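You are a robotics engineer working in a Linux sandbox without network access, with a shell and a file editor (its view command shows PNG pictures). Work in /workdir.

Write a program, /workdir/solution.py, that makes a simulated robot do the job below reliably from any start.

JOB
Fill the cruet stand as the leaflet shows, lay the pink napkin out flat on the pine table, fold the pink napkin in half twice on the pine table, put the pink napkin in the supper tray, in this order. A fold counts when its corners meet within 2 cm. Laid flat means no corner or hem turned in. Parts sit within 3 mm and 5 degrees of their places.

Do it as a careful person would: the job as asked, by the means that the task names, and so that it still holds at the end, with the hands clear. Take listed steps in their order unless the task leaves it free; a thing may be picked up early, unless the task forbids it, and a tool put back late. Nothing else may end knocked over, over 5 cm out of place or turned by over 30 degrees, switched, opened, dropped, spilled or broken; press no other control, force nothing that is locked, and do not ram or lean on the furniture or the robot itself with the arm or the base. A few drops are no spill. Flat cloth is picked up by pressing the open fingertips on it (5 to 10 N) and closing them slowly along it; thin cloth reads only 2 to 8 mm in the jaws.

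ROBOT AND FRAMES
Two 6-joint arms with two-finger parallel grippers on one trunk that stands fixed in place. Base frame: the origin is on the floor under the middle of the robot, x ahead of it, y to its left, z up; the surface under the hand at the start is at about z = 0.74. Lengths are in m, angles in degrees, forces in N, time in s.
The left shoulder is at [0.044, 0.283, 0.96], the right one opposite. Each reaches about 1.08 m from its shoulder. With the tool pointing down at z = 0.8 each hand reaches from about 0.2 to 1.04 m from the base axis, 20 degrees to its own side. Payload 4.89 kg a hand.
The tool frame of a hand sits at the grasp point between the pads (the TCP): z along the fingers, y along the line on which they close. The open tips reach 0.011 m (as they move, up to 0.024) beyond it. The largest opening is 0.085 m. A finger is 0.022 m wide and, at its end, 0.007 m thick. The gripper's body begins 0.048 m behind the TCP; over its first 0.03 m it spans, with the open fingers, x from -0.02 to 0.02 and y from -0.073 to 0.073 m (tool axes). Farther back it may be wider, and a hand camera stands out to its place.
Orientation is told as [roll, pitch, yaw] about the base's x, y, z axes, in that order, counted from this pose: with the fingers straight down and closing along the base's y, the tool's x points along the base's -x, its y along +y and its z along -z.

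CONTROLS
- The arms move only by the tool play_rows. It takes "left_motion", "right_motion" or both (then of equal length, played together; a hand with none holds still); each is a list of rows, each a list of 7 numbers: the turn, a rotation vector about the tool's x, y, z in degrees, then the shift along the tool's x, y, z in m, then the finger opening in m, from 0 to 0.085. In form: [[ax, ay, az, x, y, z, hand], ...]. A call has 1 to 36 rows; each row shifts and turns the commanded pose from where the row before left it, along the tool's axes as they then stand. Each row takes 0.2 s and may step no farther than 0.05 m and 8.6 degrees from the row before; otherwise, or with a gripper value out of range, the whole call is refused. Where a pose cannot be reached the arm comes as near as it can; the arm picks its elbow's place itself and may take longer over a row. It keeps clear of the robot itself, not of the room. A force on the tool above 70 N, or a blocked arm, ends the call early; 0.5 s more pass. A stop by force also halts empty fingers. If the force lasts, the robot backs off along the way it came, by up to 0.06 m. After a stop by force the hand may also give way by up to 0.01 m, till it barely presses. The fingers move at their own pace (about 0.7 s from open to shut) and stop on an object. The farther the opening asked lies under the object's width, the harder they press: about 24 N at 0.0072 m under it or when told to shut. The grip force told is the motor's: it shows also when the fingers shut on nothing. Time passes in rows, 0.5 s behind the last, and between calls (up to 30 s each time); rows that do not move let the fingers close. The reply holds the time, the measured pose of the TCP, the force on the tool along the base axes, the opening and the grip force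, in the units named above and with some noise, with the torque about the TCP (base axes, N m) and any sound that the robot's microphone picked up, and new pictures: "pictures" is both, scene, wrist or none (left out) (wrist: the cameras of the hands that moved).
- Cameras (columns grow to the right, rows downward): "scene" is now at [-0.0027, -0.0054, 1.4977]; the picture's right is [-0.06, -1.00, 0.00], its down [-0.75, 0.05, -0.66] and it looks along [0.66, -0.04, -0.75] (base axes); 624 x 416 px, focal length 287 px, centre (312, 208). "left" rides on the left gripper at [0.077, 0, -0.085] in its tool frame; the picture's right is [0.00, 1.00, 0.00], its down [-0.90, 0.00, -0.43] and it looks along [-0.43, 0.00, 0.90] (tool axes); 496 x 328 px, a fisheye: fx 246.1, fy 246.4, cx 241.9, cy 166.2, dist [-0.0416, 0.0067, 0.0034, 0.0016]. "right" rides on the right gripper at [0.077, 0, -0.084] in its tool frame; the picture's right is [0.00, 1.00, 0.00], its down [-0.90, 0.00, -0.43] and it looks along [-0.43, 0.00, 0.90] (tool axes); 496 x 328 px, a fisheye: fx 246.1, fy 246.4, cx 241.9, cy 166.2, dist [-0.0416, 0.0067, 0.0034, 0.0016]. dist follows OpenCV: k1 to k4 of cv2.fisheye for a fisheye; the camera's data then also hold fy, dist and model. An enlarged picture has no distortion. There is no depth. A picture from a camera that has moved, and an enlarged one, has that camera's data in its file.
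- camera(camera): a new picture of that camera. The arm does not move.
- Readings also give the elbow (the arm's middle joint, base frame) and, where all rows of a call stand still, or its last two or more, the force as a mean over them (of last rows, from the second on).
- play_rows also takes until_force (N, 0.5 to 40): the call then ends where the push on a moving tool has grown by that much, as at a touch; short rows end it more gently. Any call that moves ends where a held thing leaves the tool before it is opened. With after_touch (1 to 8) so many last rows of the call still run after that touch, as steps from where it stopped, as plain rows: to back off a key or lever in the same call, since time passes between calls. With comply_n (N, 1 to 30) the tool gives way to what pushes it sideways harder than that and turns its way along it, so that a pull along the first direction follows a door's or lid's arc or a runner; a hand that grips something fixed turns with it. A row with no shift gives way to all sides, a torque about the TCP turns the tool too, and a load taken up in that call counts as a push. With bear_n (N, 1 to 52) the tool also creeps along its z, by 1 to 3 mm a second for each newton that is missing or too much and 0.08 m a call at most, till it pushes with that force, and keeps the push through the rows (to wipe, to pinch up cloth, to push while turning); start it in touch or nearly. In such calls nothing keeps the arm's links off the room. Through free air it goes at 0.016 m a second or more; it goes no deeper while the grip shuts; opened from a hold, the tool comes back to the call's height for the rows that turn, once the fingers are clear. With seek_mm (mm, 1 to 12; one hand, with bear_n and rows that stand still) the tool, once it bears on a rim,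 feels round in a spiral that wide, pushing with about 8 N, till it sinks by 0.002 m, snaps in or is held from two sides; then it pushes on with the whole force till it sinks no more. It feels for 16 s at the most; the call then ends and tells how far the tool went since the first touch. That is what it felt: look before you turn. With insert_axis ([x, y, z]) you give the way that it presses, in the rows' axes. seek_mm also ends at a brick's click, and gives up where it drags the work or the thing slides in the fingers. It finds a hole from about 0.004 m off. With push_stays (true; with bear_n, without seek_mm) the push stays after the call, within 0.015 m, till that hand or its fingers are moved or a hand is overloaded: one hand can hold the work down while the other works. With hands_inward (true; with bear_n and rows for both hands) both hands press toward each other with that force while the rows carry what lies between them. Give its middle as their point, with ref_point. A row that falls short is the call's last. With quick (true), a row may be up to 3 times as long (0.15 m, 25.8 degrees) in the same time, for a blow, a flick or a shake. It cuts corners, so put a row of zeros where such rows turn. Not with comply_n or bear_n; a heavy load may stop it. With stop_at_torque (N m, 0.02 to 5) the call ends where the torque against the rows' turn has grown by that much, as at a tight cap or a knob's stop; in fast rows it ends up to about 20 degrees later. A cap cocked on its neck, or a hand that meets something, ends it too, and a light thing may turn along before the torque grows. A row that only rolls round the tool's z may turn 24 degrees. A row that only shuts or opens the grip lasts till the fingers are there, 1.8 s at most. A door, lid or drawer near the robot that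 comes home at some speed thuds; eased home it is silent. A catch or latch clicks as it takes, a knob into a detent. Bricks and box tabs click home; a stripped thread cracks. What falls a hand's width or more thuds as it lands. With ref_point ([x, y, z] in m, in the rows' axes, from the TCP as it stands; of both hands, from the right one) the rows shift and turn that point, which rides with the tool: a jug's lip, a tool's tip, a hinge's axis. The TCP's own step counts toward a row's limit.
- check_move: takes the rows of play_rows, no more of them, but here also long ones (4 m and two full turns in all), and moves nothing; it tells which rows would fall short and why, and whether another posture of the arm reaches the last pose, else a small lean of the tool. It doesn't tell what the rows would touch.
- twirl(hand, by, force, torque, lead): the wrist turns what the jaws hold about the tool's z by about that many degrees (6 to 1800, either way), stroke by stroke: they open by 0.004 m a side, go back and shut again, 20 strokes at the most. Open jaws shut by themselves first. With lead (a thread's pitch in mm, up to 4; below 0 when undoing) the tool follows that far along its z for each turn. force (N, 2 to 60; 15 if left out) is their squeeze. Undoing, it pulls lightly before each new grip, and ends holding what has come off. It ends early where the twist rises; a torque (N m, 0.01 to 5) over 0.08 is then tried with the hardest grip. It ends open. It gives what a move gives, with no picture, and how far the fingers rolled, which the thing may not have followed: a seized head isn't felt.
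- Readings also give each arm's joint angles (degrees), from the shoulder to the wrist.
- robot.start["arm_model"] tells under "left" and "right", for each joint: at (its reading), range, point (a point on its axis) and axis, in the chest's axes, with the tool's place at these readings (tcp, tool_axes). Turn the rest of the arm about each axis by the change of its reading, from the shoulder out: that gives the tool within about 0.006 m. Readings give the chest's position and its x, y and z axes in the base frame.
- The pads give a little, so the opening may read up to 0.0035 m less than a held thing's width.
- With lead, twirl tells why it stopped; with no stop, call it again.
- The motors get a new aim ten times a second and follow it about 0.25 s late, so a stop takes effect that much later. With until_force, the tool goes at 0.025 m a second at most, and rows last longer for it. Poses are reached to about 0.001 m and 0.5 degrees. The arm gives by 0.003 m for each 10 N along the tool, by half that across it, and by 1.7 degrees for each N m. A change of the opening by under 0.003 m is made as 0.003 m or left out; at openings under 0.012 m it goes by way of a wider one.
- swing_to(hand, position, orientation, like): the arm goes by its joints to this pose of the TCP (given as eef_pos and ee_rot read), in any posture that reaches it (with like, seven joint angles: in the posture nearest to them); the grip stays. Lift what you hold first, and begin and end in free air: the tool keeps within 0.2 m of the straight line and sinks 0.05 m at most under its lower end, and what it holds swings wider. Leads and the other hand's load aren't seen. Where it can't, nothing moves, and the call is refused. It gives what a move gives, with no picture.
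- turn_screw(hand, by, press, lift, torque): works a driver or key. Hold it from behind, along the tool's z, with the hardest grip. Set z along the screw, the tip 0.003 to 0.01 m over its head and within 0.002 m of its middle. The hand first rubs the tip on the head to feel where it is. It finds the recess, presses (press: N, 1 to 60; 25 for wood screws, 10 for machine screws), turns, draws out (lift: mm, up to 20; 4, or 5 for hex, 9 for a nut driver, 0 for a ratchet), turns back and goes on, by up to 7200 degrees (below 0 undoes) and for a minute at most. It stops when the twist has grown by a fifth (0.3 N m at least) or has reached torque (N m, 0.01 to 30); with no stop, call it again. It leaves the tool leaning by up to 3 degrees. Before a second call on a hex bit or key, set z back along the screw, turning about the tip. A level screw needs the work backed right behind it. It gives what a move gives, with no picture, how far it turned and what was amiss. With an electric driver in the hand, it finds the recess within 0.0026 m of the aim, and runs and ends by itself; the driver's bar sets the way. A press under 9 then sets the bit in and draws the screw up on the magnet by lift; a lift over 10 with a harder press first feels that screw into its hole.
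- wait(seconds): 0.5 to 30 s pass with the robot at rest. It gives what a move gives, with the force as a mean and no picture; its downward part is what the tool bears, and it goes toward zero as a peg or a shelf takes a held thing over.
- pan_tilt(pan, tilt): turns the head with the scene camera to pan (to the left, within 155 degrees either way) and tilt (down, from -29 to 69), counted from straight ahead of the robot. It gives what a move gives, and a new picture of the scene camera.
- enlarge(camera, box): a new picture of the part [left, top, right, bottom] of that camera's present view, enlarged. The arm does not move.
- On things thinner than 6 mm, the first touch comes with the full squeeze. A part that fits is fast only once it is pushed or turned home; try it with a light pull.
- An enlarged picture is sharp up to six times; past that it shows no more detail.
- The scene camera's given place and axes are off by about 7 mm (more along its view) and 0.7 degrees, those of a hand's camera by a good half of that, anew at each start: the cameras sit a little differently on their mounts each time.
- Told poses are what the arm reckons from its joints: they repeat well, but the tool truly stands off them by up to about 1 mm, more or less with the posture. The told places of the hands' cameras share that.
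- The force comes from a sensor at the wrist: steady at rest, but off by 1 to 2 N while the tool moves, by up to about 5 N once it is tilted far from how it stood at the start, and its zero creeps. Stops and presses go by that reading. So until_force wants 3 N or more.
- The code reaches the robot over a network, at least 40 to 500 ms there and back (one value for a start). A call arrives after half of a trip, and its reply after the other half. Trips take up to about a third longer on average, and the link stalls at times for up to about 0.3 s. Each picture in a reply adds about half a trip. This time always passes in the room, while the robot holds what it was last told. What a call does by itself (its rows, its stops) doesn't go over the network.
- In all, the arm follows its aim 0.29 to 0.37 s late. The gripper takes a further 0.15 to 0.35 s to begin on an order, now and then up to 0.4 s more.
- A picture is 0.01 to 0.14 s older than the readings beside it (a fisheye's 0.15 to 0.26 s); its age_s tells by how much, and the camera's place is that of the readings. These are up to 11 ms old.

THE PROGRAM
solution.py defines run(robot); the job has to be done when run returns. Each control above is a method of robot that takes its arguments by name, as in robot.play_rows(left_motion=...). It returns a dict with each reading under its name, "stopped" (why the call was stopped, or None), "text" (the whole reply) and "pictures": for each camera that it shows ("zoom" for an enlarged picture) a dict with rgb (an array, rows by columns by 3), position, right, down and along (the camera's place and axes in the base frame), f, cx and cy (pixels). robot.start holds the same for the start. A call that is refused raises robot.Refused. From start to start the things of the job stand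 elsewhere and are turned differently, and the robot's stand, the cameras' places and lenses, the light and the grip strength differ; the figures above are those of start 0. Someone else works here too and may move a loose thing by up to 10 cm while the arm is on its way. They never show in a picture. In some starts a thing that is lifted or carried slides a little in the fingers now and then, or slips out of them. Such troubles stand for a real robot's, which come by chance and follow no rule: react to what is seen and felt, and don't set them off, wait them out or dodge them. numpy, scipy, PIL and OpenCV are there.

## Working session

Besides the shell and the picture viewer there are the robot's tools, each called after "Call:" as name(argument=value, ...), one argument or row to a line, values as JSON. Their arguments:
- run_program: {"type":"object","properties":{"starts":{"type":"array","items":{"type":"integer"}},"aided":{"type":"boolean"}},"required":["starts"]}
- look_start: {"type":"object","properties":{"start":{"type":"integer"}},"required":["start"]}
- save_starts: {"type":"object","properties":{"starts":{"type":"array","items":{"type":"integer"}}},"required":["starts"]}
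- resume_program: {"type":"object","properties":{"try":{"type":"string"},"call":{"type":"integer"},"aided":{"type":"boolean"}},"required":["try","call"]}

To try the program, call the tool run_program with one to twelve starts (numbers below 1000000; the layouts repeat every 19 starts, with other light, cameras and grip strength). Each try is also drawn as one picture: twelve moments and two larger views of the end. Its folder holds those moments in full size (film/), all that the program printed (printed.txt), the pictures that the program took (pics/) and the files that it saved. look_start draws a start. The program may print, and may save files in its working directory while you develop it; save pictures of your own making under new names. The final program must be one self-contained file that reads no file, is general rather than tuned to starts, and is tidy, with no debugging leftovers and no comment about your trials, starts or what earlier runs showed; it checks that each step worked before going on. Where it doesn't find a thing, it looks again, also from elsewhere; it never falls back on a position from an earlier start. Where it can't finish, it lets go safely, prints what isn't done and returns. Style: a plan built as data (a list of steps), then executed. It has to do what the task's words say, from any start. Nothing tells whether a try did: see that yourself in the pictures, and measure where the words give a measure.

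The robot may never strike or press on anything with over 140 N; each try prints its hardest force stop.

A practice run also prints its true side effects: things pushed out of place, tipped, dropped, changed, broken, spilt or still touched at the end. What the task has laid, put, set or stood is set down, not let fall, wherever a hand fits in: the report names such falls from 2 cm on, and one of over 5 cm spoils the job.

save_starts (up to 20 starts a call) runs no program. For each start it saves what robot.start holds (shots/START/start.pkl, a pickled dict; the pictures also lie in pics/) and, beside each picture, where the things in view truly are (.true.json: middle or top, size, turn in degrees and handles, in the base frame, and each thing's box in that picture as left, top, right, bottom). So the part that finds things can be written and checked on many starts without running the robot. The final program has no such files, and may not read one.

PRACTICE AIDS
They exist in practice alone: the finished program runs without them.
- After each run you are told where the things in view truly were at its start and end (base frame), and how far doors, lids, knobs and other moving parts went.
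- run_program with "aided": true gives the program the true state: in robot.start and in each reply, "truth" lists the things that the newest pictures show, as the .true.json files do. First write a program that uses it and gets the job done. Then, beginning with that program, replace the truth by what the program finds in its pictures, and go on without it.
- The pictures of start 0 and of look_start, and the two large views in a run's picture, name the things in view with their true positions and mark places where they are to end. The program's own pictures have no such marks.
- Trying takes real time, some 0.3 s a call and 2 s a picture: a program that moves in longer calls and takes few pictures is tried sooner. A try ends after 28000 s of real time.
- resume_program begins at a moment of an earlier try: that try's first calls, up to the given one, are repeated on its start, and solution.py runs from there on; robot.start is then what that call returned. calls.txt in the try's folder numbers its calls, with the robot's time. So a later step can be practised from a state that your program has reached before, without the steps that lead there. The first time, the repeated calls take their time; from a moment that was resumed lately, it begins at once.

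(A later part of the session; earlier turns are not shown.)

Call:
run_program(
  starts=[0,5,16,1,7,12],
  aided=true,
)

```text
start 0: the program ran to its end; ended at 617 s after 328 calls; force stops 0; side effects: none; picture: runs/042_start0/film.png
truly, at the start (base frame, m): cruet stand middle [0.801, 0.15, 0.779], turned 98.0 degrees; salt pot middle [0.519, 0.144, 0.773], turned 45.0 degrees; pepper pot middle [0.678, 0.044, 0.773], turned 111.0 degrees; vinegar bottle middle [0.547, 0.269, 0.789], turned -36.0 degrees; oil bottle middle [0.704, 0.301, 0.789], turned 66.0 degrees; mustard pot middle [0.623, 0.156, 0.761], turned -88.0 degrees; mustard lid middle [0.73, 0.394, 0.753], turned -131.0 degrees; pink napkin middle [0.659, -0.098, 0.757], its own corners [[0.669, 0.0, 0.741], [0.736, -0.101, 0.741], [0.603, -0.222, 0.741], [0.529, -0.084, 0.741]], 27% lying open; pine table top [0.8, -0.07, 0.74], turned -90.0 degrees; supper tray top [0.721, -0.388, 0.744], turned -106.0 degrees; supper tray middle [0.721, -0.388, 0.749], turned -106.0 degrees
truly, at the end (base frame, m): cruet stand middle [0.801, 0.149, 0.779], turned 98.0 degrees; salt pot middle [0.816, 0.053, 0.781], turned 45.0 degrees; pepper pot middle [0.812, 0.097, 0.781], turned -19.0 degrees; vinegar bottle middle [0.804, 0.144, 0.797], turned -36.0 degrees; oil bottle middle [0.797, 0.194, 0.797], turned 126.0 degrees; mustard pot middle [0.791, 0.245, 0.769], turned -137.0 degrees; mustard lid middle [0.791, 0.244, 0.796], turned 149.0 degrees; pink napkin middle [0.614, -0.164, 0.744], its own corners [[0.684, -0.246, 0.741], [0.676, -0.252, 0.752], [0.679, -0.244, 0.742], [0.682, -0.234, 0.742]], 27% lying open; pine table top [0.8, -0.07, 0.74], turned -90.0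 degrees; supper tray top [0.72, -0.403, 0.744], turned -104.0 degrees
fold the napkin in half again: the napkin does not lie folded in four
put the napkin in the tray: the napkin does not lie folded in four

start 5: the program ran to its end; ended at 564 s after 292 calls; force stops 0; side effects: none; picture: runs/042_start5/film.png
truly, at the start (base frame, m): cruet stand middle [0.718, 0.204, 0.779], turned -103.0 degrees; salt pot middle [0.527, 0.038, 0.773], turned -116.0 degrees; pepper pot middle [0.402, 0.215, 0.773], turned -14.0 degrees; vinegar bottle middle [0.544, 0.417, 0.789], turned 176.0 degrees; oil bottle middle [0.737, 0.413, 0.789], turned -83.0 degrees; mustard pot middle [0.599, 0.203, 0.761], turned -162.0 degrees; mustard lid middle [0.48, 0.256, 0.753], turned 9.0 degrees; pink napkin middle [0.533, -0.117, 0.757], its own corners [[0.555, -0.04, 0.741], [0.612, -0.12, 0.741], [0.481, -0.241, 0.741], [0.393, -0.103, 0.741]], 28% lying open; pine table top [0.7, -0.07, 0.74], turned -90.0 degrees; supper tray top [0.573, -0.448, 0.744], turned -95.0 degrees; supper tray middle [0.573, -0.448, 0.749], turned -95.0 degrees
truly, at the end (base frame, m): cruet stand middle [0.784, 0.206, 0.779], turned -91.0 degrees; salt pot middle [0.781, 0.306, 0.781], turned -104.0 degrees; pepper pot middle [0.781, 0.259, 0.781], turned -79.0 degrees; vinegar bottle middle [0.78, 0.211, 0.797], turned 177.0 degrees; oil bottle middle [0.779, 0.16, 0.797], turned -29.0 degrees; mustard pot middle [0.781, 0.111, 0.769], turned -116.0 degrees; mustard lid middle [0.439, 0.225, 0.753], turned 15.0 degrees; pink napkin middle [0.485, -0.021, 0.741], its own corners [[0.644, -0.101, 0.741], [0.331, -0.101, 0.735], [0.335, -0.093, 0.75], [0.639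, -0.089, 0.742]], 51% lying open; supper tray top [0.573, -0.448, 0.744], turned -95.0 degrees
set the mustard lid in its place: the fingers did not close on the mustard lid
set the mustard lid in its place: the mustard lid or the stand is not in sight
lay the napkin out flat: the left hand fell short
fold the napkin in half again: the left hand fell short
CRASH

start 16: the program ran to its end; ended at 544 s after 343 calls; force stops 0; side effects: none; picture: runs/042_start16/film.png
truly, at the start (base frame, m): cruet stand middle [0.623, 0.09, 0.779], turned 20.0 degrees; salt pot middle [0.541, 0.223, 0.773], turned -83.0 degrees; pepper pot middle [0.655, 0.423, 0.773], turned 66.0 degrees; vinegar bottle middle [0.692, 0.357, 0.789], turned 32.0 degrees; oil bottle middle [0.66, 0.26, 0.789], turned 32.0 degrees; mustard pot middle [0.844, 0.389, 0.761], turned 80.0 degrees; mustard lid middle [0.828, 0.189, 0.753], turned -5.0 degrees; pink napkin middle [0.647, -0.103, 0.758], its own corners [[0.632, -0.026, 0.741], [0.72, -0.087, 0.741], [0.625, -0.215, 0.741], [0.511, -0.124, 0.741]], 26% lying open; pine table top [0.75, -0.07, 0.74], turned -90.0 degrees; supper tray top [0.749, -0.44, 0.744], turned -110.0 degrees; supper tray middle [0.749, -0.44, 0.749], turned -110.0 degrees; cruet leaflet middle [0.989, 0.117, 0.873], turned -94.0 degrees
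truly, at the end (base frame, m): cruet stand middle [0.79, 0.063, 0.779], turned 20.0 degrees; salt pot middle [0.733, 0.012, 0.776], turned -122.0 degrees; pepper pot middle [0.75, 0.046, 0.784], turned 125.0 degrees; vinegar bottle middle [0.786, 0.059, 0.797], turned -45.0 degrees; oil bottle middle [0.832, 0.076, 0.797], turned 12.0 degrees; mustard pot middle [0.88, 0.094, 0.769], turned 81.0 degrees; mustard lid middle [0.88, 0.094, 0.796], turned 15.0 degrees; pink napkin middle [0.572, 0.0, 0.743], its own corners [[0.726, 0.15, 0.76], [0.416, 0.157, 0.741], [0.418, -0.158, 0.741], [0.734, -0.148, 0.741]], 96% lying open; pine table top [0.75, -0.07, 0.74], turned -90.0 degrees; supper tray top [0.749, -0.44, 0.744], turned -110.0 degrees
lay the napkin out flat: the left hand fell short
lay the napkin out flat: the napkin does not lie flat

start 1: the program ran to its end; ended at 615 s after 403 calls; force stops 0; side effects: none; picture: runs/042_start1/film.png
truly, at the start (base frame, m): cruet stand middle [0.809, 0.396, 0.779], turned -73.0 degrees; salt pot middle [0.82, 0.2, 0.773], turned -47.0 degrees; pepper pot middle [0.661, 0.102, 0.773], turned 53.0 degrees; vinegar bottle middle [0.523, 0.191, 0.789], turned -33.0 degrees; oil bottle middle [0.55, 0.1, 0.789], turned 84.0 degrees; mustard pot middle [0.515, 0.275, 0.761], turned -31.0 degrees; mustard lid middle [0.729, 0.181, 0.753], turned -131.0 degrees; pink napkin middle [0.683, -0.03, 0.759], its own corners [[0.666, 0.043, 0.741], [0.752, -0.042, 0.741], [0.634, -0.139, 0.741], [0.548, -0.072, 0.741]], 26% lying open; pine table top [0.8, -0.02, 0.74], turned -90.0 degrees; supper tray top [0.634, -0.378, 0.744], turned -89.0 degrees; supper tray middle [0.634, -0.378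, 0.749], turned -89.0 degrees
truly, at the end (base frame, m): cruet stand middle [0.809, 0.396, 0.779], turned -73.0 degrees; salt pot middle [0.775, 0.489, 0.781], turned -47.0 degrees; pepper pot middle [0.789, 0.446, 0.781], turned 73.0 degrees; vinegar bottle middle [0.804, 0.4, 0.797], turned -23.0 degrees; oil bottle middle [0.819, 0.351, 0.797], turned 152.0 degrees; mustard pot middle [0.834, 0.304, 0.769], turned -75.0 degrees; mustard lid middle [0.834, 0.304, 0.796], turned 158.0 degrees; pink napkin middle [0.587, 0.009, 0.743], its own corners [[0.742, 0.041, 0.762], [0.743, -0.089, 0.741], [0.439, -0.093, 0.727], [0.44, -0.006, 0.74]], 51% lying open; pine table top [0.8, -0.02, 0.74], turned -90.0 degrees; supper tray top [0.634, -0.378, 0.744], turned -89.0 degrees
lay the napkin out flat: the napkin does not lie flat
fold the napkin in half again: the left hand fell short
fold the napkin in half again: the napkin is not where it was

start 7: the program ran to its end; ended at 466 s after 319 calls; force stops 0; side effects: none; picture: runs/042_start7/film.png
truly, at the start (base frame, m): cruet stand middle [0.867, 0.292, 0.779], turned -78.0 degrees; salt pot middle [0.699, 0.424, 0.773], turned 141.0 degrees; pepper pot middle [0.724, 0.284, 0.773], turned 6.0 degrees; vinegar bottle middle [0.842, 0.018, 0.789], turned -110.0 degrees; oil bottle middle [0.575, 0.426, 0.789], turned 169.0 degrees; mustard pot middle [0.753, 0.109, 0.761], turned 17.0 degrees; mustard lid middle [0.591, 0.304, 0.753], turned 75.0 degrees; pink napkin middle [0.721, -0.087, 0.758], its own corners [[0.741, 0.001, 0.741], [0.802, -0.091, 0.741], [0.671, -0.199, 0.741], [0.583, -0.063, 0.741]], 28% lying open; pine table top [0.85, -0.07, 0.74], turned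 -90.0 degrees; supper tray top [0.787, -0.4, 0.744], turned -89.0 degrees; supper tray middle [0.787, -0.4, 0.749], turned -89.0 degrees
truly, at the end (base frame, m): cruet stand middle [0.867, 0.292, 0.779], turned -78.0 degrees; salt pot middle [0.844, 0.388, 0.781], turned 171.0 degrees; pepper pot middle [0.853, 0.343, 0.781], turned -44.0 degrees; vinegar bottle middle [0.863, 0.295, 0.797], turned -100.0 degrees; oil bottle middle [0.873, 0.248, 0.797], turned -130.0 degrees; mustard pot middle [0.883, 0.197, 0.769], turned -26.0 degrees; mustard lid middle [0.883, 0.197, 0.796], turned 8.0 degrees; pink napkin middle [0.661, -0.002, 0.743], its own corners [[0.735, -0.084, 0.741], [0.727, -0.083, 0.743], [0.728, -0.08, 0.743], [0.731, -0.074, 0.742]], 26% lying open; pine table top [0.85, -0.07, 0.74], turned -90.0 degrees; supper tray top [0.787, -0.4, 0.744], turned -89.0 degrees
set the mustard pot in its place: stopped in row 5 (left hand): the held thing left the tool; the commanded pose is now the measured one
fold the napkin in half again: the napkin does not lie folded in four
put the napkin in the tray: the napkin does not lie folded in four

start 12: the program ran to its end; ended at 331 s after 193 calls; force stops 0; side effects: none; picture: runs/042_start12/film.png
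truly, at the start (base frame, m): cruet stand middle [0.866, 0.33, 0.779], turned -87.0 degrees; salt pot middle [0.518, 0.385, 0.773], turned 47.0 degrees; pepper pot middle [0.494, 0.29, 0.773], turned 113.0 degrees; vinegar bottle middle [0.644, 0.221, 0.789], turned 23.0 degrees; oil bottle middle [0.587, 0.585, 0.789], turned 160.0 degrees; mustard pot middle [0.767, 0.505, 0.761], turned 52.0 degrees; mustard lid middle [0.724, 0.338, 0.753], turned 99.0 degrees; pink napkin middle [0.632, 0.04, 0.757], its own corners [[0.674, 0.115, 0.741], [0.702, 0.001, 0.741], [0.546, -0.039, 0.741], [0.516, 0.092, 0.743]], 26% lying open; pine table top [0.8, 0.08, 0.74], turned -90.0 degrees; supper tray top [0.64, -0.259, 0.744], turned -90.0 degrees; supper tray middle [0.64, -0.259, 0.749], turned -90.0 degrees; cruet leaflet middle [1.036, 0.263, 0.873], turned -93.0 degrees
truly, at the end (base frame, m): cruet stand middle [0.866, 0.33, 0.779], turned -87.0 degrees; salt pot middle [0.518, 0.385, 0.773], turned 47.0 degrees; pepper pot middle [0.494, 0.29, 0.773], turned 113.0 degrees; vinegar bottle middle [0.644, 0.221, 0.789], turned 23.0 degrees; oil bottle middle [0.587, 0.585, 0.789], turned 160.0 degrees; mustard pot middle [0.767, 0.505, 0.761], turned 52.0 degrees; mustard lid middle [0.724, 0.338, 0.753], turned 99.0 degrees; pink napkin middle [0.707, 0.068, 0.749], its own corners [[0.734, 0.129, 0.741], [0.66, 0.123, 0.753], [0.683, -0.039, 0.743], [0.769, 0.097, 0.759]], 37% lying open; pine table top [0.8, 0.08, 0.74], turned -90.0 degrees; supper tray top [0.639, -0.313, 0.744], turned -91.0 degrees
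set the salt pot in its place: the salt pot or the stand is not in sight
set the salt pot in its place: the salt pot or the stand is not in sight
set the pepper pot in its place: the pepper pot or the stand is not in sight
set the pepper pot in its place: the pepper pot or the stand is not in sight
set the vinegar bottle in its place: the vinegar bottle or the stand is not in sight
set the vinegar bottle in its place: the vinegar bottle or the stand is not in sight
set the oil bottle in its place: the oil bottle or the stand is not in sight
set the oil bottle in its place: the oil bottle or the stand is not in sight
set the mustard pot in its place: the mustard pot or the stand is not in sight
set the mustard pot in its place: the mustard pot or the stand is not in sight
set the mustard lid in its place: the mustard lid or the stand is not in sight
set the mustard lid in its place: the mustard lid or the stand is not in sight
make room for the napkin: stopped in row 2 (right hand): the held thing left the tool; the commanded pose is now the measured one
lay the napkin out flat: the napkin's corner is not where it was
lay the napkin out flat: the napkin's corner is not where it was
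```

```bash
cd /workdir; ls; ls dev; wc dev/p[0-9]_*.py dev/dbg.py; ls runs | tail -8
```

```text
dev
dev_old1
dev_old2
pics
runs
shots
solution.py
start0
tmp
dbg.py
dv.py
e1.py
e2.py
e3.py
e4.py
e5.py
e6.py
e7.py
lay.py
lg.sh
mk.sh
mont.py
p1_views.py
p2_calib.py
p3_robot.py
p4_find.py
p5_scene.py
p6_cruet.py
p7_cloth.py
p8_napkin.py
p9_plan.py
room.py
x1.py
x10.py
x11.py
x2.py
x3.py
x4.py
x5.py
x6.py
x7.py
x8.py
x9.py
xl2.py
xlib.py
xr.py
  153   662  6113 dev/p1_views.py
   86   524  4326 dev/p2_calib.py
  173   892  8564 dev/p3_robot.py
  381  2270 19061 dev/p4_find.py
  212  1225 11371 dev/p5_scene.py
  166   907  7988 dev/p6_cruet.py
  144  1016  8521 dev/p7_cloth.py
  488  2829 23777 dev/p8_napkin.py
   36   114  1187 dev/p9_plan.py
   74   324  4973 dev/dbg.py
 1913 10763 95881 total
040_start8
041_start5
042_start0
042_start1
042_start12
042_start16
042_start5
042_start7
```

```bash
cd /workdir; cat dev/p1_*.py dev/p2_*.py dev/p3_*.py
```

```text
"""Fill the cruet stand, then spread the napkin, fold it twice and put it in the tray.

The job is the list PLAN at the end of this file. Lengths are in m, angles in degrees and
forces in N, all in the robot's base frame unless a name says otherwise.
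"""
import itertools
from collections import namedtuple

import cv2
import numpy as np
from scipy import ndimage
from scipy.optimize import least_squares, minimize
from scipy.spatial.transform import Rotation

TABLE_Z = 0.74
HANDS = ("left", "right")
SIDE = {"left": 1, "right": -1}


# ---------------------------------------------------------------- geometry

def unit(vector):
    vector = np.asarray(vector, float)
    return vector / max(np.linalg.norm(vector), 1e-12)


def distance(a, b):
    return float(np.linalg.norm(np.subtract(a, b)))


def heading(vector):
    return float(np.degrees(np.arctan2(vector[1], vector[0])))


def direction(angle):
    return np.array([np.cos(np.radians(angle)), np.sin(np.radians(angle))])


def left_of(vector):
    return np.array([-vector[1], vector[0]])


def wrap(angle, period=360.0):
    return (angle + period / 2) % period - period / 2


def at_height(xy, height):
    """The point (or points) at this height over the table."""
    xy = np.asarray(xy, float)[..., :2]
    return np.concatenate([xy, np.broadcast_to(TABLE_Z + np.asarray(height), xy.shape[:-1])[..., None]], -1)


def turn_about(axis, angle):
    return Rotation.from_rotvec(unit(axis) * angle, degrees=True).as_matrix()


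def tool_axes(yaw=0.0, pitch=0.0, roll=0.0):
    """The tool's axes as columns; all zero is fingers down, closing along y."""
    return Rotation.from_euler("xyz", [roll, pitch, yaw], degrees=True).as_matrix() @ np.diag([-1.0, 1.0, -1.0])


def disc(radius):
    size = 2 * max(int(round(radius)), 0) + 1
    return cv2.getStructuringElement(cv2.MORPH_ELLIPSE, (size, size))


def morph(mask, operation, radius):
    return cv2.morphologyEx(mask.astype(np.uint8), operation, disc(radius)) > 0


def sample(image, pixels, outside=0):
    """The image's values at pixels (column, row) of any shape."""
    pixels = np.asarray(pixels, np.float32)
    flat = pixels.reshape(-1, 2)
    padded = np.concatenate([flat, np.zeros((-len(flat) % 1024, 2), np.float32)]).reshape(-1, 1024, 2)
    values = cv2.remap(image, padded, None, cv2.INTER_LINEAR, borderValue=(outside,) * 4)
    return values.reshape(-1, *image.shape[2:])[:len(flat)].reshape(*pixels.shape[:-1], *image.shape[2:])


class Grid:
    """A map of a part of the table: rows go along x, columns along y."""

    def __init__(self, low, high, cell):
        self.low, self.cell = np.asarray(low, float), cell
        self.shape = tuple(np.ceil((np.asarray(high) - self.low) / cell).astype(int))
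        self.xy = self.low + np.moveaxis(np.indices(self.shape), 0, -1) * cell

    @classmethod
    def around(cls, centre, reach, cell):
        return cls(np.subtract(centre[:2], reach), np.add(centre[:2], reach), cell)

    def pixels(self, xy):
        return ((np.asarray(xy)[..., :2] - self.low) / self.cell)[..., ::-1]

    def places(self, pixels):
        return self.low + np.asarray(pixels, float)[..., ::-1] * self.cell

    def polygon(self, corners):
        mask = np.zeros(self.shape, np.uint8)
        cv2.fillPoly(mask, [np.round(self.pixels(corners) * 16).astype(np.int32)], 1, shift=4)
        return mask > 0


class View:
    """A picture with its camera; error is the mount's (rotation vector, shift) in the camera's axes."""

    def __init__(self, picture, error=np.zeros(6)):
        self.picture = picture
        self.rgb = np.asarray(picture["rgb"], np.float32)
        told = Rotation.from_matrix(np.column_stack([picture[k] for k in ("right", "down", "along")])).as_matrix()
        self.axes = told @ Rotation.from_rotvec(error[:3]).as_matrix()
        self.position = np.asarray(picture["position"], float) + told @ error[3:]
        self.focal = np.array([picture["f"], picture.get("fy") or picture["f"]], float)
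        self.centre = np.array([picture["cx"], picture["cy"]], float) - 0.5
        self.fisheye = picture["dist"] if picture.get("model") == "fisheye" else None
        self.size = np.array(self.rgb.shape[1::-1])

    def _bend(self, angle):
        return angle * (1 + sum(k * angle ** (2 * i + 2) for i, k in enumerate(self.fisheye)))

    def project(self, points):
        local = (np.asarray(points, float) - self.position) @ self.axes
        if self.fisheye is None:
            return self.centre + self.focal * local[..., :2] / np.maximum(local[..., 2:], 1e-4)
        aside = np.maximum(np.linalg.norm(local[..., :2], axis=-1, keepdims=True), 1e-9)
        angle = np.arctan2(aside, local[..., 2:])
        return self.centre + self.focal * local[..., :2] / aside * self._bend(angle)

    def rays(self, pixels):
        flat = (np.asarray(pixels, float) - self.centre) / self.focal
        if self.fisheye is not None:
            bent = np.maximum(np.linalg.norm(flat, axis=-1, keepdims=True), 1e-9)
            angles = np.linspace(0, 1.5, 600)
            flat = flat / bent * np.tan(np.interp(bent, self._bend(angles), angles))
        return np.concatenate([flat, np.ones_like(flat[..., :1])], -1) @ self.axes.T

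    def on_level(self, pixels, height=0.0):
        """Where the pixels' rays meet the level at this height over the table."""
        rays = self.rays(pixels)
        reach = (TABLE_Z + height - self.position[2]) / np.minimum(rays[..., 2:], -1e-3)
        return (self.position + rays * reach)[..., :2]

    def shows(self, points, margin=2):
        pixels = self.project(points)
        inside = np.all((pixels >= margin) & (pixels <= self.size - 1 - margin), -1)
        if self.fisheye is not None:
            inside &= np.linalg.norm((pixels - self.centre) / self.focal, axis=-1) < 0.95
        return inside

    def from_above(self, grid, height=0.0, image=None):
        """The picture laid onto the grid, and which cells it covers."""
        points = at_height(grid.xy, height)
        return sample(self.rgb if image is None else image, self.project(points)), self.shows(points)


# ---------------------------------------------------------------- colours and camera mounts

def log_colours(rgb):
    """Per pixel: brightness, redness and blueness, as logarithms, so that a colour cast only shifts them."""
    logs = np.log(np.asarray(rgb, np.float32) + 6.0)
    return np.stack([logs[..., 1], logs[..., 0] - logs[..., 1], logs[..., 2] - logs[..., 1]], -1)


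def wood_colour(colours):
    """The commonest warm colour among these, which is the pine table's."""
    colours = colours.reshape(-1, 3)
    warm = colours[(colours[:, 1] > 0.1) & (colours[:, 2] < -0.35) & (colours[:, 0] > 3.6)]
    if len(warm) < 50:
        return np.median(colours, 0)
    colour = np.median(warm, 0)
    for _ in range(3):
        colour = np.median(warm[np.argsort(np.linalg.norm((warm - colour) * [0.3, 1, 1], axis=1))[:len(warm) // 2]], 0)
    return colour.astype(np.float32)


def is_wood(tint):
    """tint: log colours less the table's."""
    return (np.abs(tint[..., 0]) < 0.5) & (np.abs(tint[..., 1] + 0.2 * tint[..., 0]) < 0.11) & (np.abs(tint[..., 2]) < 0.2)


def blur_within(image, mask, sigma):
    weight = mask.astype(np.float32)
    return cv2.GaussianBlur(image * weight, (0, 0), sigma) / np.maximum(cv2.GaussianBlur(weight, (0, 0), sigma), 1e-3)


def align_on_grain(pictures, errors, free, grid):
    """Adjust the mount errors of the cameras in free until all pictures show the same grain on the grid.

    pictures: list of (camera, picture). Returns the new errors and how well the grain then agrees (0 to 1).
    """
    errors = {camera: error.copy() for camera, error in errors.items()}
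    points = at_height(grid.xy, 0.0)
    prior = np.tile([1 / 0.008] * 3 + [1 / 0.005] * 3, len(free)) ** 2
    agreement = 0.0
    for fine in (0.006, 0.006, 0.004, 0.003, 0.002, 0.002, 0.002):
        views = [View(picture, errors[camera]) for camera, picture in pictures]
        colours, masks = [], []
        for view in views:
            rgb, seen = view.from_above(grid)
            colours.append(log_colours(rgb))
            wood = seen & is_wood(colours[-1] - wood_colour(colours[-1][seen][::11]))
            wood = seen & morph(wood, cv2.MORPH_CLOSE, 0.004 / grid.cell)
            masks.append(morph(wood, cv2.MORPH_ERODE, 0.012 / grid.cell))
        normal, gradient = np.diag(prior), prior * np.concatenate([errors[camera] for camera in free])
        scores = []
        for a, b in itertools.combinations(range(len(views)), 2):
            both = masks[a] & masks[b]
            if both.sum() < 1500 or not {pictures[a][0], pictures[b][0]} & set(free):
                continue
            grains = [blur_within(colours[i][..., 0], both, fine / grid.cell)
                      - blur_within(colours[i][..., 0], both, 4 * fine / grid.cell) for i in (a, b)]
            used = morph(both, cv2.MORPH_ERODE, 2) & (np.indices(grid.shape).sum(0) % 3 == 0)
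            if used.sum() < 300:
                continue
            grains = [grain / grain[used].std() for grain in grains]
            slope = np.stack(np.gradient((grains[0] + grains[1]) / 2, grid.cell), -1)[used]
            residual = (grains[0] - grains[1])[used]
            jacobian = np.zeros((len(residual), len(prior)))
            for i, sign in ((a, 1), (b, -1)):
                if pictures[i][0] in free:
                    first = 6 * free.index(pictures[i][0])
                    jacobian[:, first:first + 6] -= sign * grain_shift(views[i], points[used], slope)
            spread = 1.5 * np.median(np.abs(residual))
            weight = 0.01 / (spread ** 2 + residual ** 2 / 4)
            normal += jacobian.T @ (jacobian * weight[:, None])
            gradient += jacobian.T @ (residual * weight)
            scores.append(1 - spread ** 2 / 2)
        step = np.linalg.solve(normal, -gradient)
        for index, camera in enumerate(free):
            errors[camera] += step[6 * index:6 * index + 6]
        agreement = float(np.median(scores)) if scores else 0.0
    return errors, agreement


def grain_shift(view, points, slope):
    """How far the mapped grain moves along its slope for each of the six mount errors."""
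    rays = points - view.position
    pull = np.column_stack([slope, -(slope * rays[:, :2]).sum(1) / rays[:, 2]])
    return np.hstack([np.cross(rays, pull) @ view.axes, pull @ view.axes])


# ---------------------------------------------------------------- the robot

class Trouble(Exception):
    """A step did not go as meant; the caller looks again and tries anew."""


Pose = namedtuple("Pose", "position axes opening", defaults=(None, None, None))

ROW_TIME, ROWS_PER_CALL, ROW_SHIFT, ROW_TURN = 0.2, 36, 0.048, 8.3
WIDE_OPEN = 0.085
CAMERA_IN_TOOL = np.array([0.077, 0.0, -0.085])
ARM_LENGTH, WRIST_LENGTH, WRIST_AHEAD, WRIST_ASIDE, SHOULDER_ROOM = 0.817, 0.242, 0.1, 0.133, 0.277


def fingertip(opening):
    """How far the fingertips reach beyond the TCP."""
    return float(np.interp(opening, [0.0, 0.02, 0.04, 0.06, 0.085], [0.0245, 0.024, 0.022, 0.0185, 0.011]))


def reach_to_spare(hand, position, axes=None):
    """How much farther out, or nearer to its own shoulder, the arm could bring this pose; below zero it is out of reach."""
    fingers = np.array([0.0, 0.0, -1.0]) if axes is None else axes[:, 2]
    cramped = distance((position - WRIST_LENGTH * fingers)[:2], [0.044, 0.42 * SIDE[hand]]) - SHOULDER_ROOM
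    wrist = np.asarray(position) - (WRIST_LENGTH - 0.1) * fingers - [0.06, 0.42 * SIDE[hand], 0.96]
    out = np.sqrt(max(wrist[:2] @ wrist[:2] - WRIST_ASIDE ** 2, 0.0))
    lean = np.arcsin(np.clip(fingers[:2] @ unit(wrist[:2]), -1, 1))
    out -= WRIST_AHEAD * np.cos(lean) + 0.1 * np.sin(lean)
    up = wrist[2] + 0.1 * np.cos(lean) - WRIST_AHEAD * np.sin(lean)
    return min(ARM_LENGTH - float(np.hypot(out, up)), cramped)


class Rig:
    """The arms and cameras, with poses in the base frame and pictures that know their mount errors."""

    def __init__(self, robot):
        self.robot = robot
        self.reading = robot.start
        self.errors = {camera: np.zeros(6) for camera in HANDS + ("scene",)}
        self.aim = {hand: self.pose(hand) for hand in HANDS}
        self.lens = dict(robot.start["pictures"])

    def pose(self, hand):
        roll, pitch, yaw = self.reading[f"{hand}_ee_rot"]
        return Pose(np.array(self.reading[f"{hand}_eef_pos"], float), tool_axes(yaw, pitch, roll),
                    min(self.width(hand), WIDE_OPEN))

    def width(self, hand):
        return float(self.reading[f"{hand}_gripper_width"])

    def squeeze(self, hand):
        return float(self.reading[f"{hand}_grip_force"])

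    def force(self, hand):
        return np.array(self.reading.get(f"{hand}_mean force") or self.reading[f"{hand}_contact_force"], float)

    def arm_solids(self, hand):
        """The arm's links as convex sets of points."""
        model = self.robot.start["arm_model"][hand]
        turn, shift, joints = np.eye(3), np.array(self.reading["chest position"], float), []
        for point, axis, at, now in zip(model["point"], model["axis"], model["at"], self.reading[f"{hand}_joint angles"]):
            joints.append(shift + turn @ point)
            swing = turn_about(axis, now - at)
            shift, turn = joints[-1] - turn @ swing @ point, turn @ swing
        pose = self.pose(hand)
        chain = [joints[3], joints[4], joints[5], pose.position - WRIST_LENGTH * pose.axes[:, 2], pose.position - 0.15 * pose.axes[:, 2]]
        ball = np.array([unit(way) for way in itertools.product((-1, 0, 1), repeat=3) if any(way)]) * 0.07
        return [np.vstack([a + ball, b + ball]) for a, b in zip(chain, chain[1:])]

    def move(self, paths, speed=0.24, rest=0, **options):
        """Lead each hand through its list of poses (a field left None stays), all hands in step.

        rest adds so many still rows. Returns why the move was stopped, or None.
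        """
        aims = {hand: self.aim[hand] for hand in paths}
        steps = []
        for targets in zip(*paths.values()):
            ends = {hand: Pose(*(old if new is None else new for old, new in zip(aims[hand], target)))
                    for hand, target in zip(paths, targets)}
            turns = {hand: Rotation.from_matrix(aims[hand].axes.T @ ends[hand].axes).as_rotvec() for hand in paths}
            count = int(np.ceil(max(
                max(distance(aims[hand].position, ends[hand].position) / min(speed * ROW_TIME, ROW_SHIFT),
                    np.degrees(np.linalg.norm(turns[hand])) / ROW_TURN, 1) for hand in paths) - 1e-6))
            for part in np.arange(1, count + 1) / count:
                steps.append({hand: Pose(aims[hand].position + part * (ends[hand].position - aims[hand].position),
                                         aims[hand].axes @ Rotation.from_rotvec(part * turns[hand]).as_matrix(),
                                         ends[hand].opening) for hand in paths})
            aims = ends
        steps += [aims] * rest
        for first in range(0, len(steps), ROWS_PER_CALL):
            stopped = self._play(steps[first:first + ROWS_PER_CALL], options)
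            if stopped:
                return stopped
        return None

    def _play(self, steps, options):
        motions = {}
        for hand in steps[0]:
            rows = motions[f"{hand}_motion"] = []
            for step in steps:
                before, after = self.aim[hand], step[hand]
                turn = Rotation.from_matrix(before.axes.T @ after.axes).as_rotvec(degrees=True)
                shift = before.axes.T @ (after.position - before.position)
                rows.append([round(float(value), 6) for value in (*turn, *shift, after.opening)])
                self.aim[hand] = after
        self.reading = self.robot.play_rows(**motions, **options)
        stopped = self.reading["stopped"]
        for hand in steps[0]:
            short = distance(self.pose(hand).position, self.aim[hand].position) > 0.012
            if short and not stopped and "bear_n" not in options:
                stopped = f"the {hand} hand fell short"
        if stopped or "bear_n" in options:
            self.take_bearings(steps[0])
        return stopped

    def take_bearings(self, hands):
        """Reckon the next moves from where these hands are measured to be."""
        for hand in hands:
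            self.aim[hand] = self.pose(hand)._replace(opening=self.aim[hand].opening)

    def go(self, paths, **options):
        """A move that has to reach its end."""
        stopped = self.move(paths, **options)
        if stopped:
            raise Trouble(stopped)

    def settle(self, hands, rest=1):
        """Take out what is left between the aimed and the measured poses of hands in free air."""
        goals = {hand: self.aim[hand] for hand in hands}
        self.take_bearings(hands)
        self.go({hand: [goal] for hand, goal in goals.items()}, rest=rest)

    def grip(self, openings, **options):
        return self.move({hand: [Pose(opening=opening)] for hand, opening in openings.items()}, **options)

    def wait(self, seconds):
        self.reading = self.robot.wait(seconds=seconds)

    def turn_head(self, pan, tilt):
        self.reading = self.robot.pan_tilt(pan=pan, tilt=tilt)
        self.lens["scene"] = self.reading["pictures"]["scene"]

    def picture(self, camera):
        self.lens[camera] = self.robot.camera(camera=camera)["pictures"][camera]
        return View(self.lens[camera], self.errors[camera])

    def camera_now(self, camera):
        """The camera as it stands now, for aiming; its picture is an old one."""
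        lens = dict(self.lens[camera])
        if camera in HANDS:
            start = self.robot.start
            roll, pitch, yaw = start[f"{camera}_ee_rot"]
            pose, lens = self.pose(camera), dict(start["pictures"][camera])
            turn = pose.axes @ tool_axes(yaw, pitch, roll).T
            lens["position"] = pose.position + turn @ np.subtract(lens["position"], start[f"{camera}_eef_pos"])
            lens.update({key: turn @ np.asarray(lens[key]) for key in ("right", "down", "along")})
        return View(lens, self.errors[camera])

    def close_up(self, camera, points):
        """An enlarged picture that holds these points."""
        view = self.camera_now(camera)
        pixels = view.project(np.reshape(points, (-1, 3)))
        low = np.clip(np.floor(pixels.min(0)) - 2, 0, view.size - 24)
        high = np.clip(np.ceil(pixels.max(0)) + 2, low + 24, view.size)
        reply = self.robot.enlarge(camera=camera, box=[int(value) for value in (*low, *high)])
        return View(reply["pictures"]["zoom"], self.errors[camera])


def box_around(centre, reach, height=0.0):
    """The corners of an upright box on the table."""
    corners = np.asarray(centre)[:2] + np.array([[1, 1], [1, -1], [-1, -1], [-1, 1]]) * reach
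    return np.vstack([at_height(corners, 0.0), at_height(corners, height)])
```

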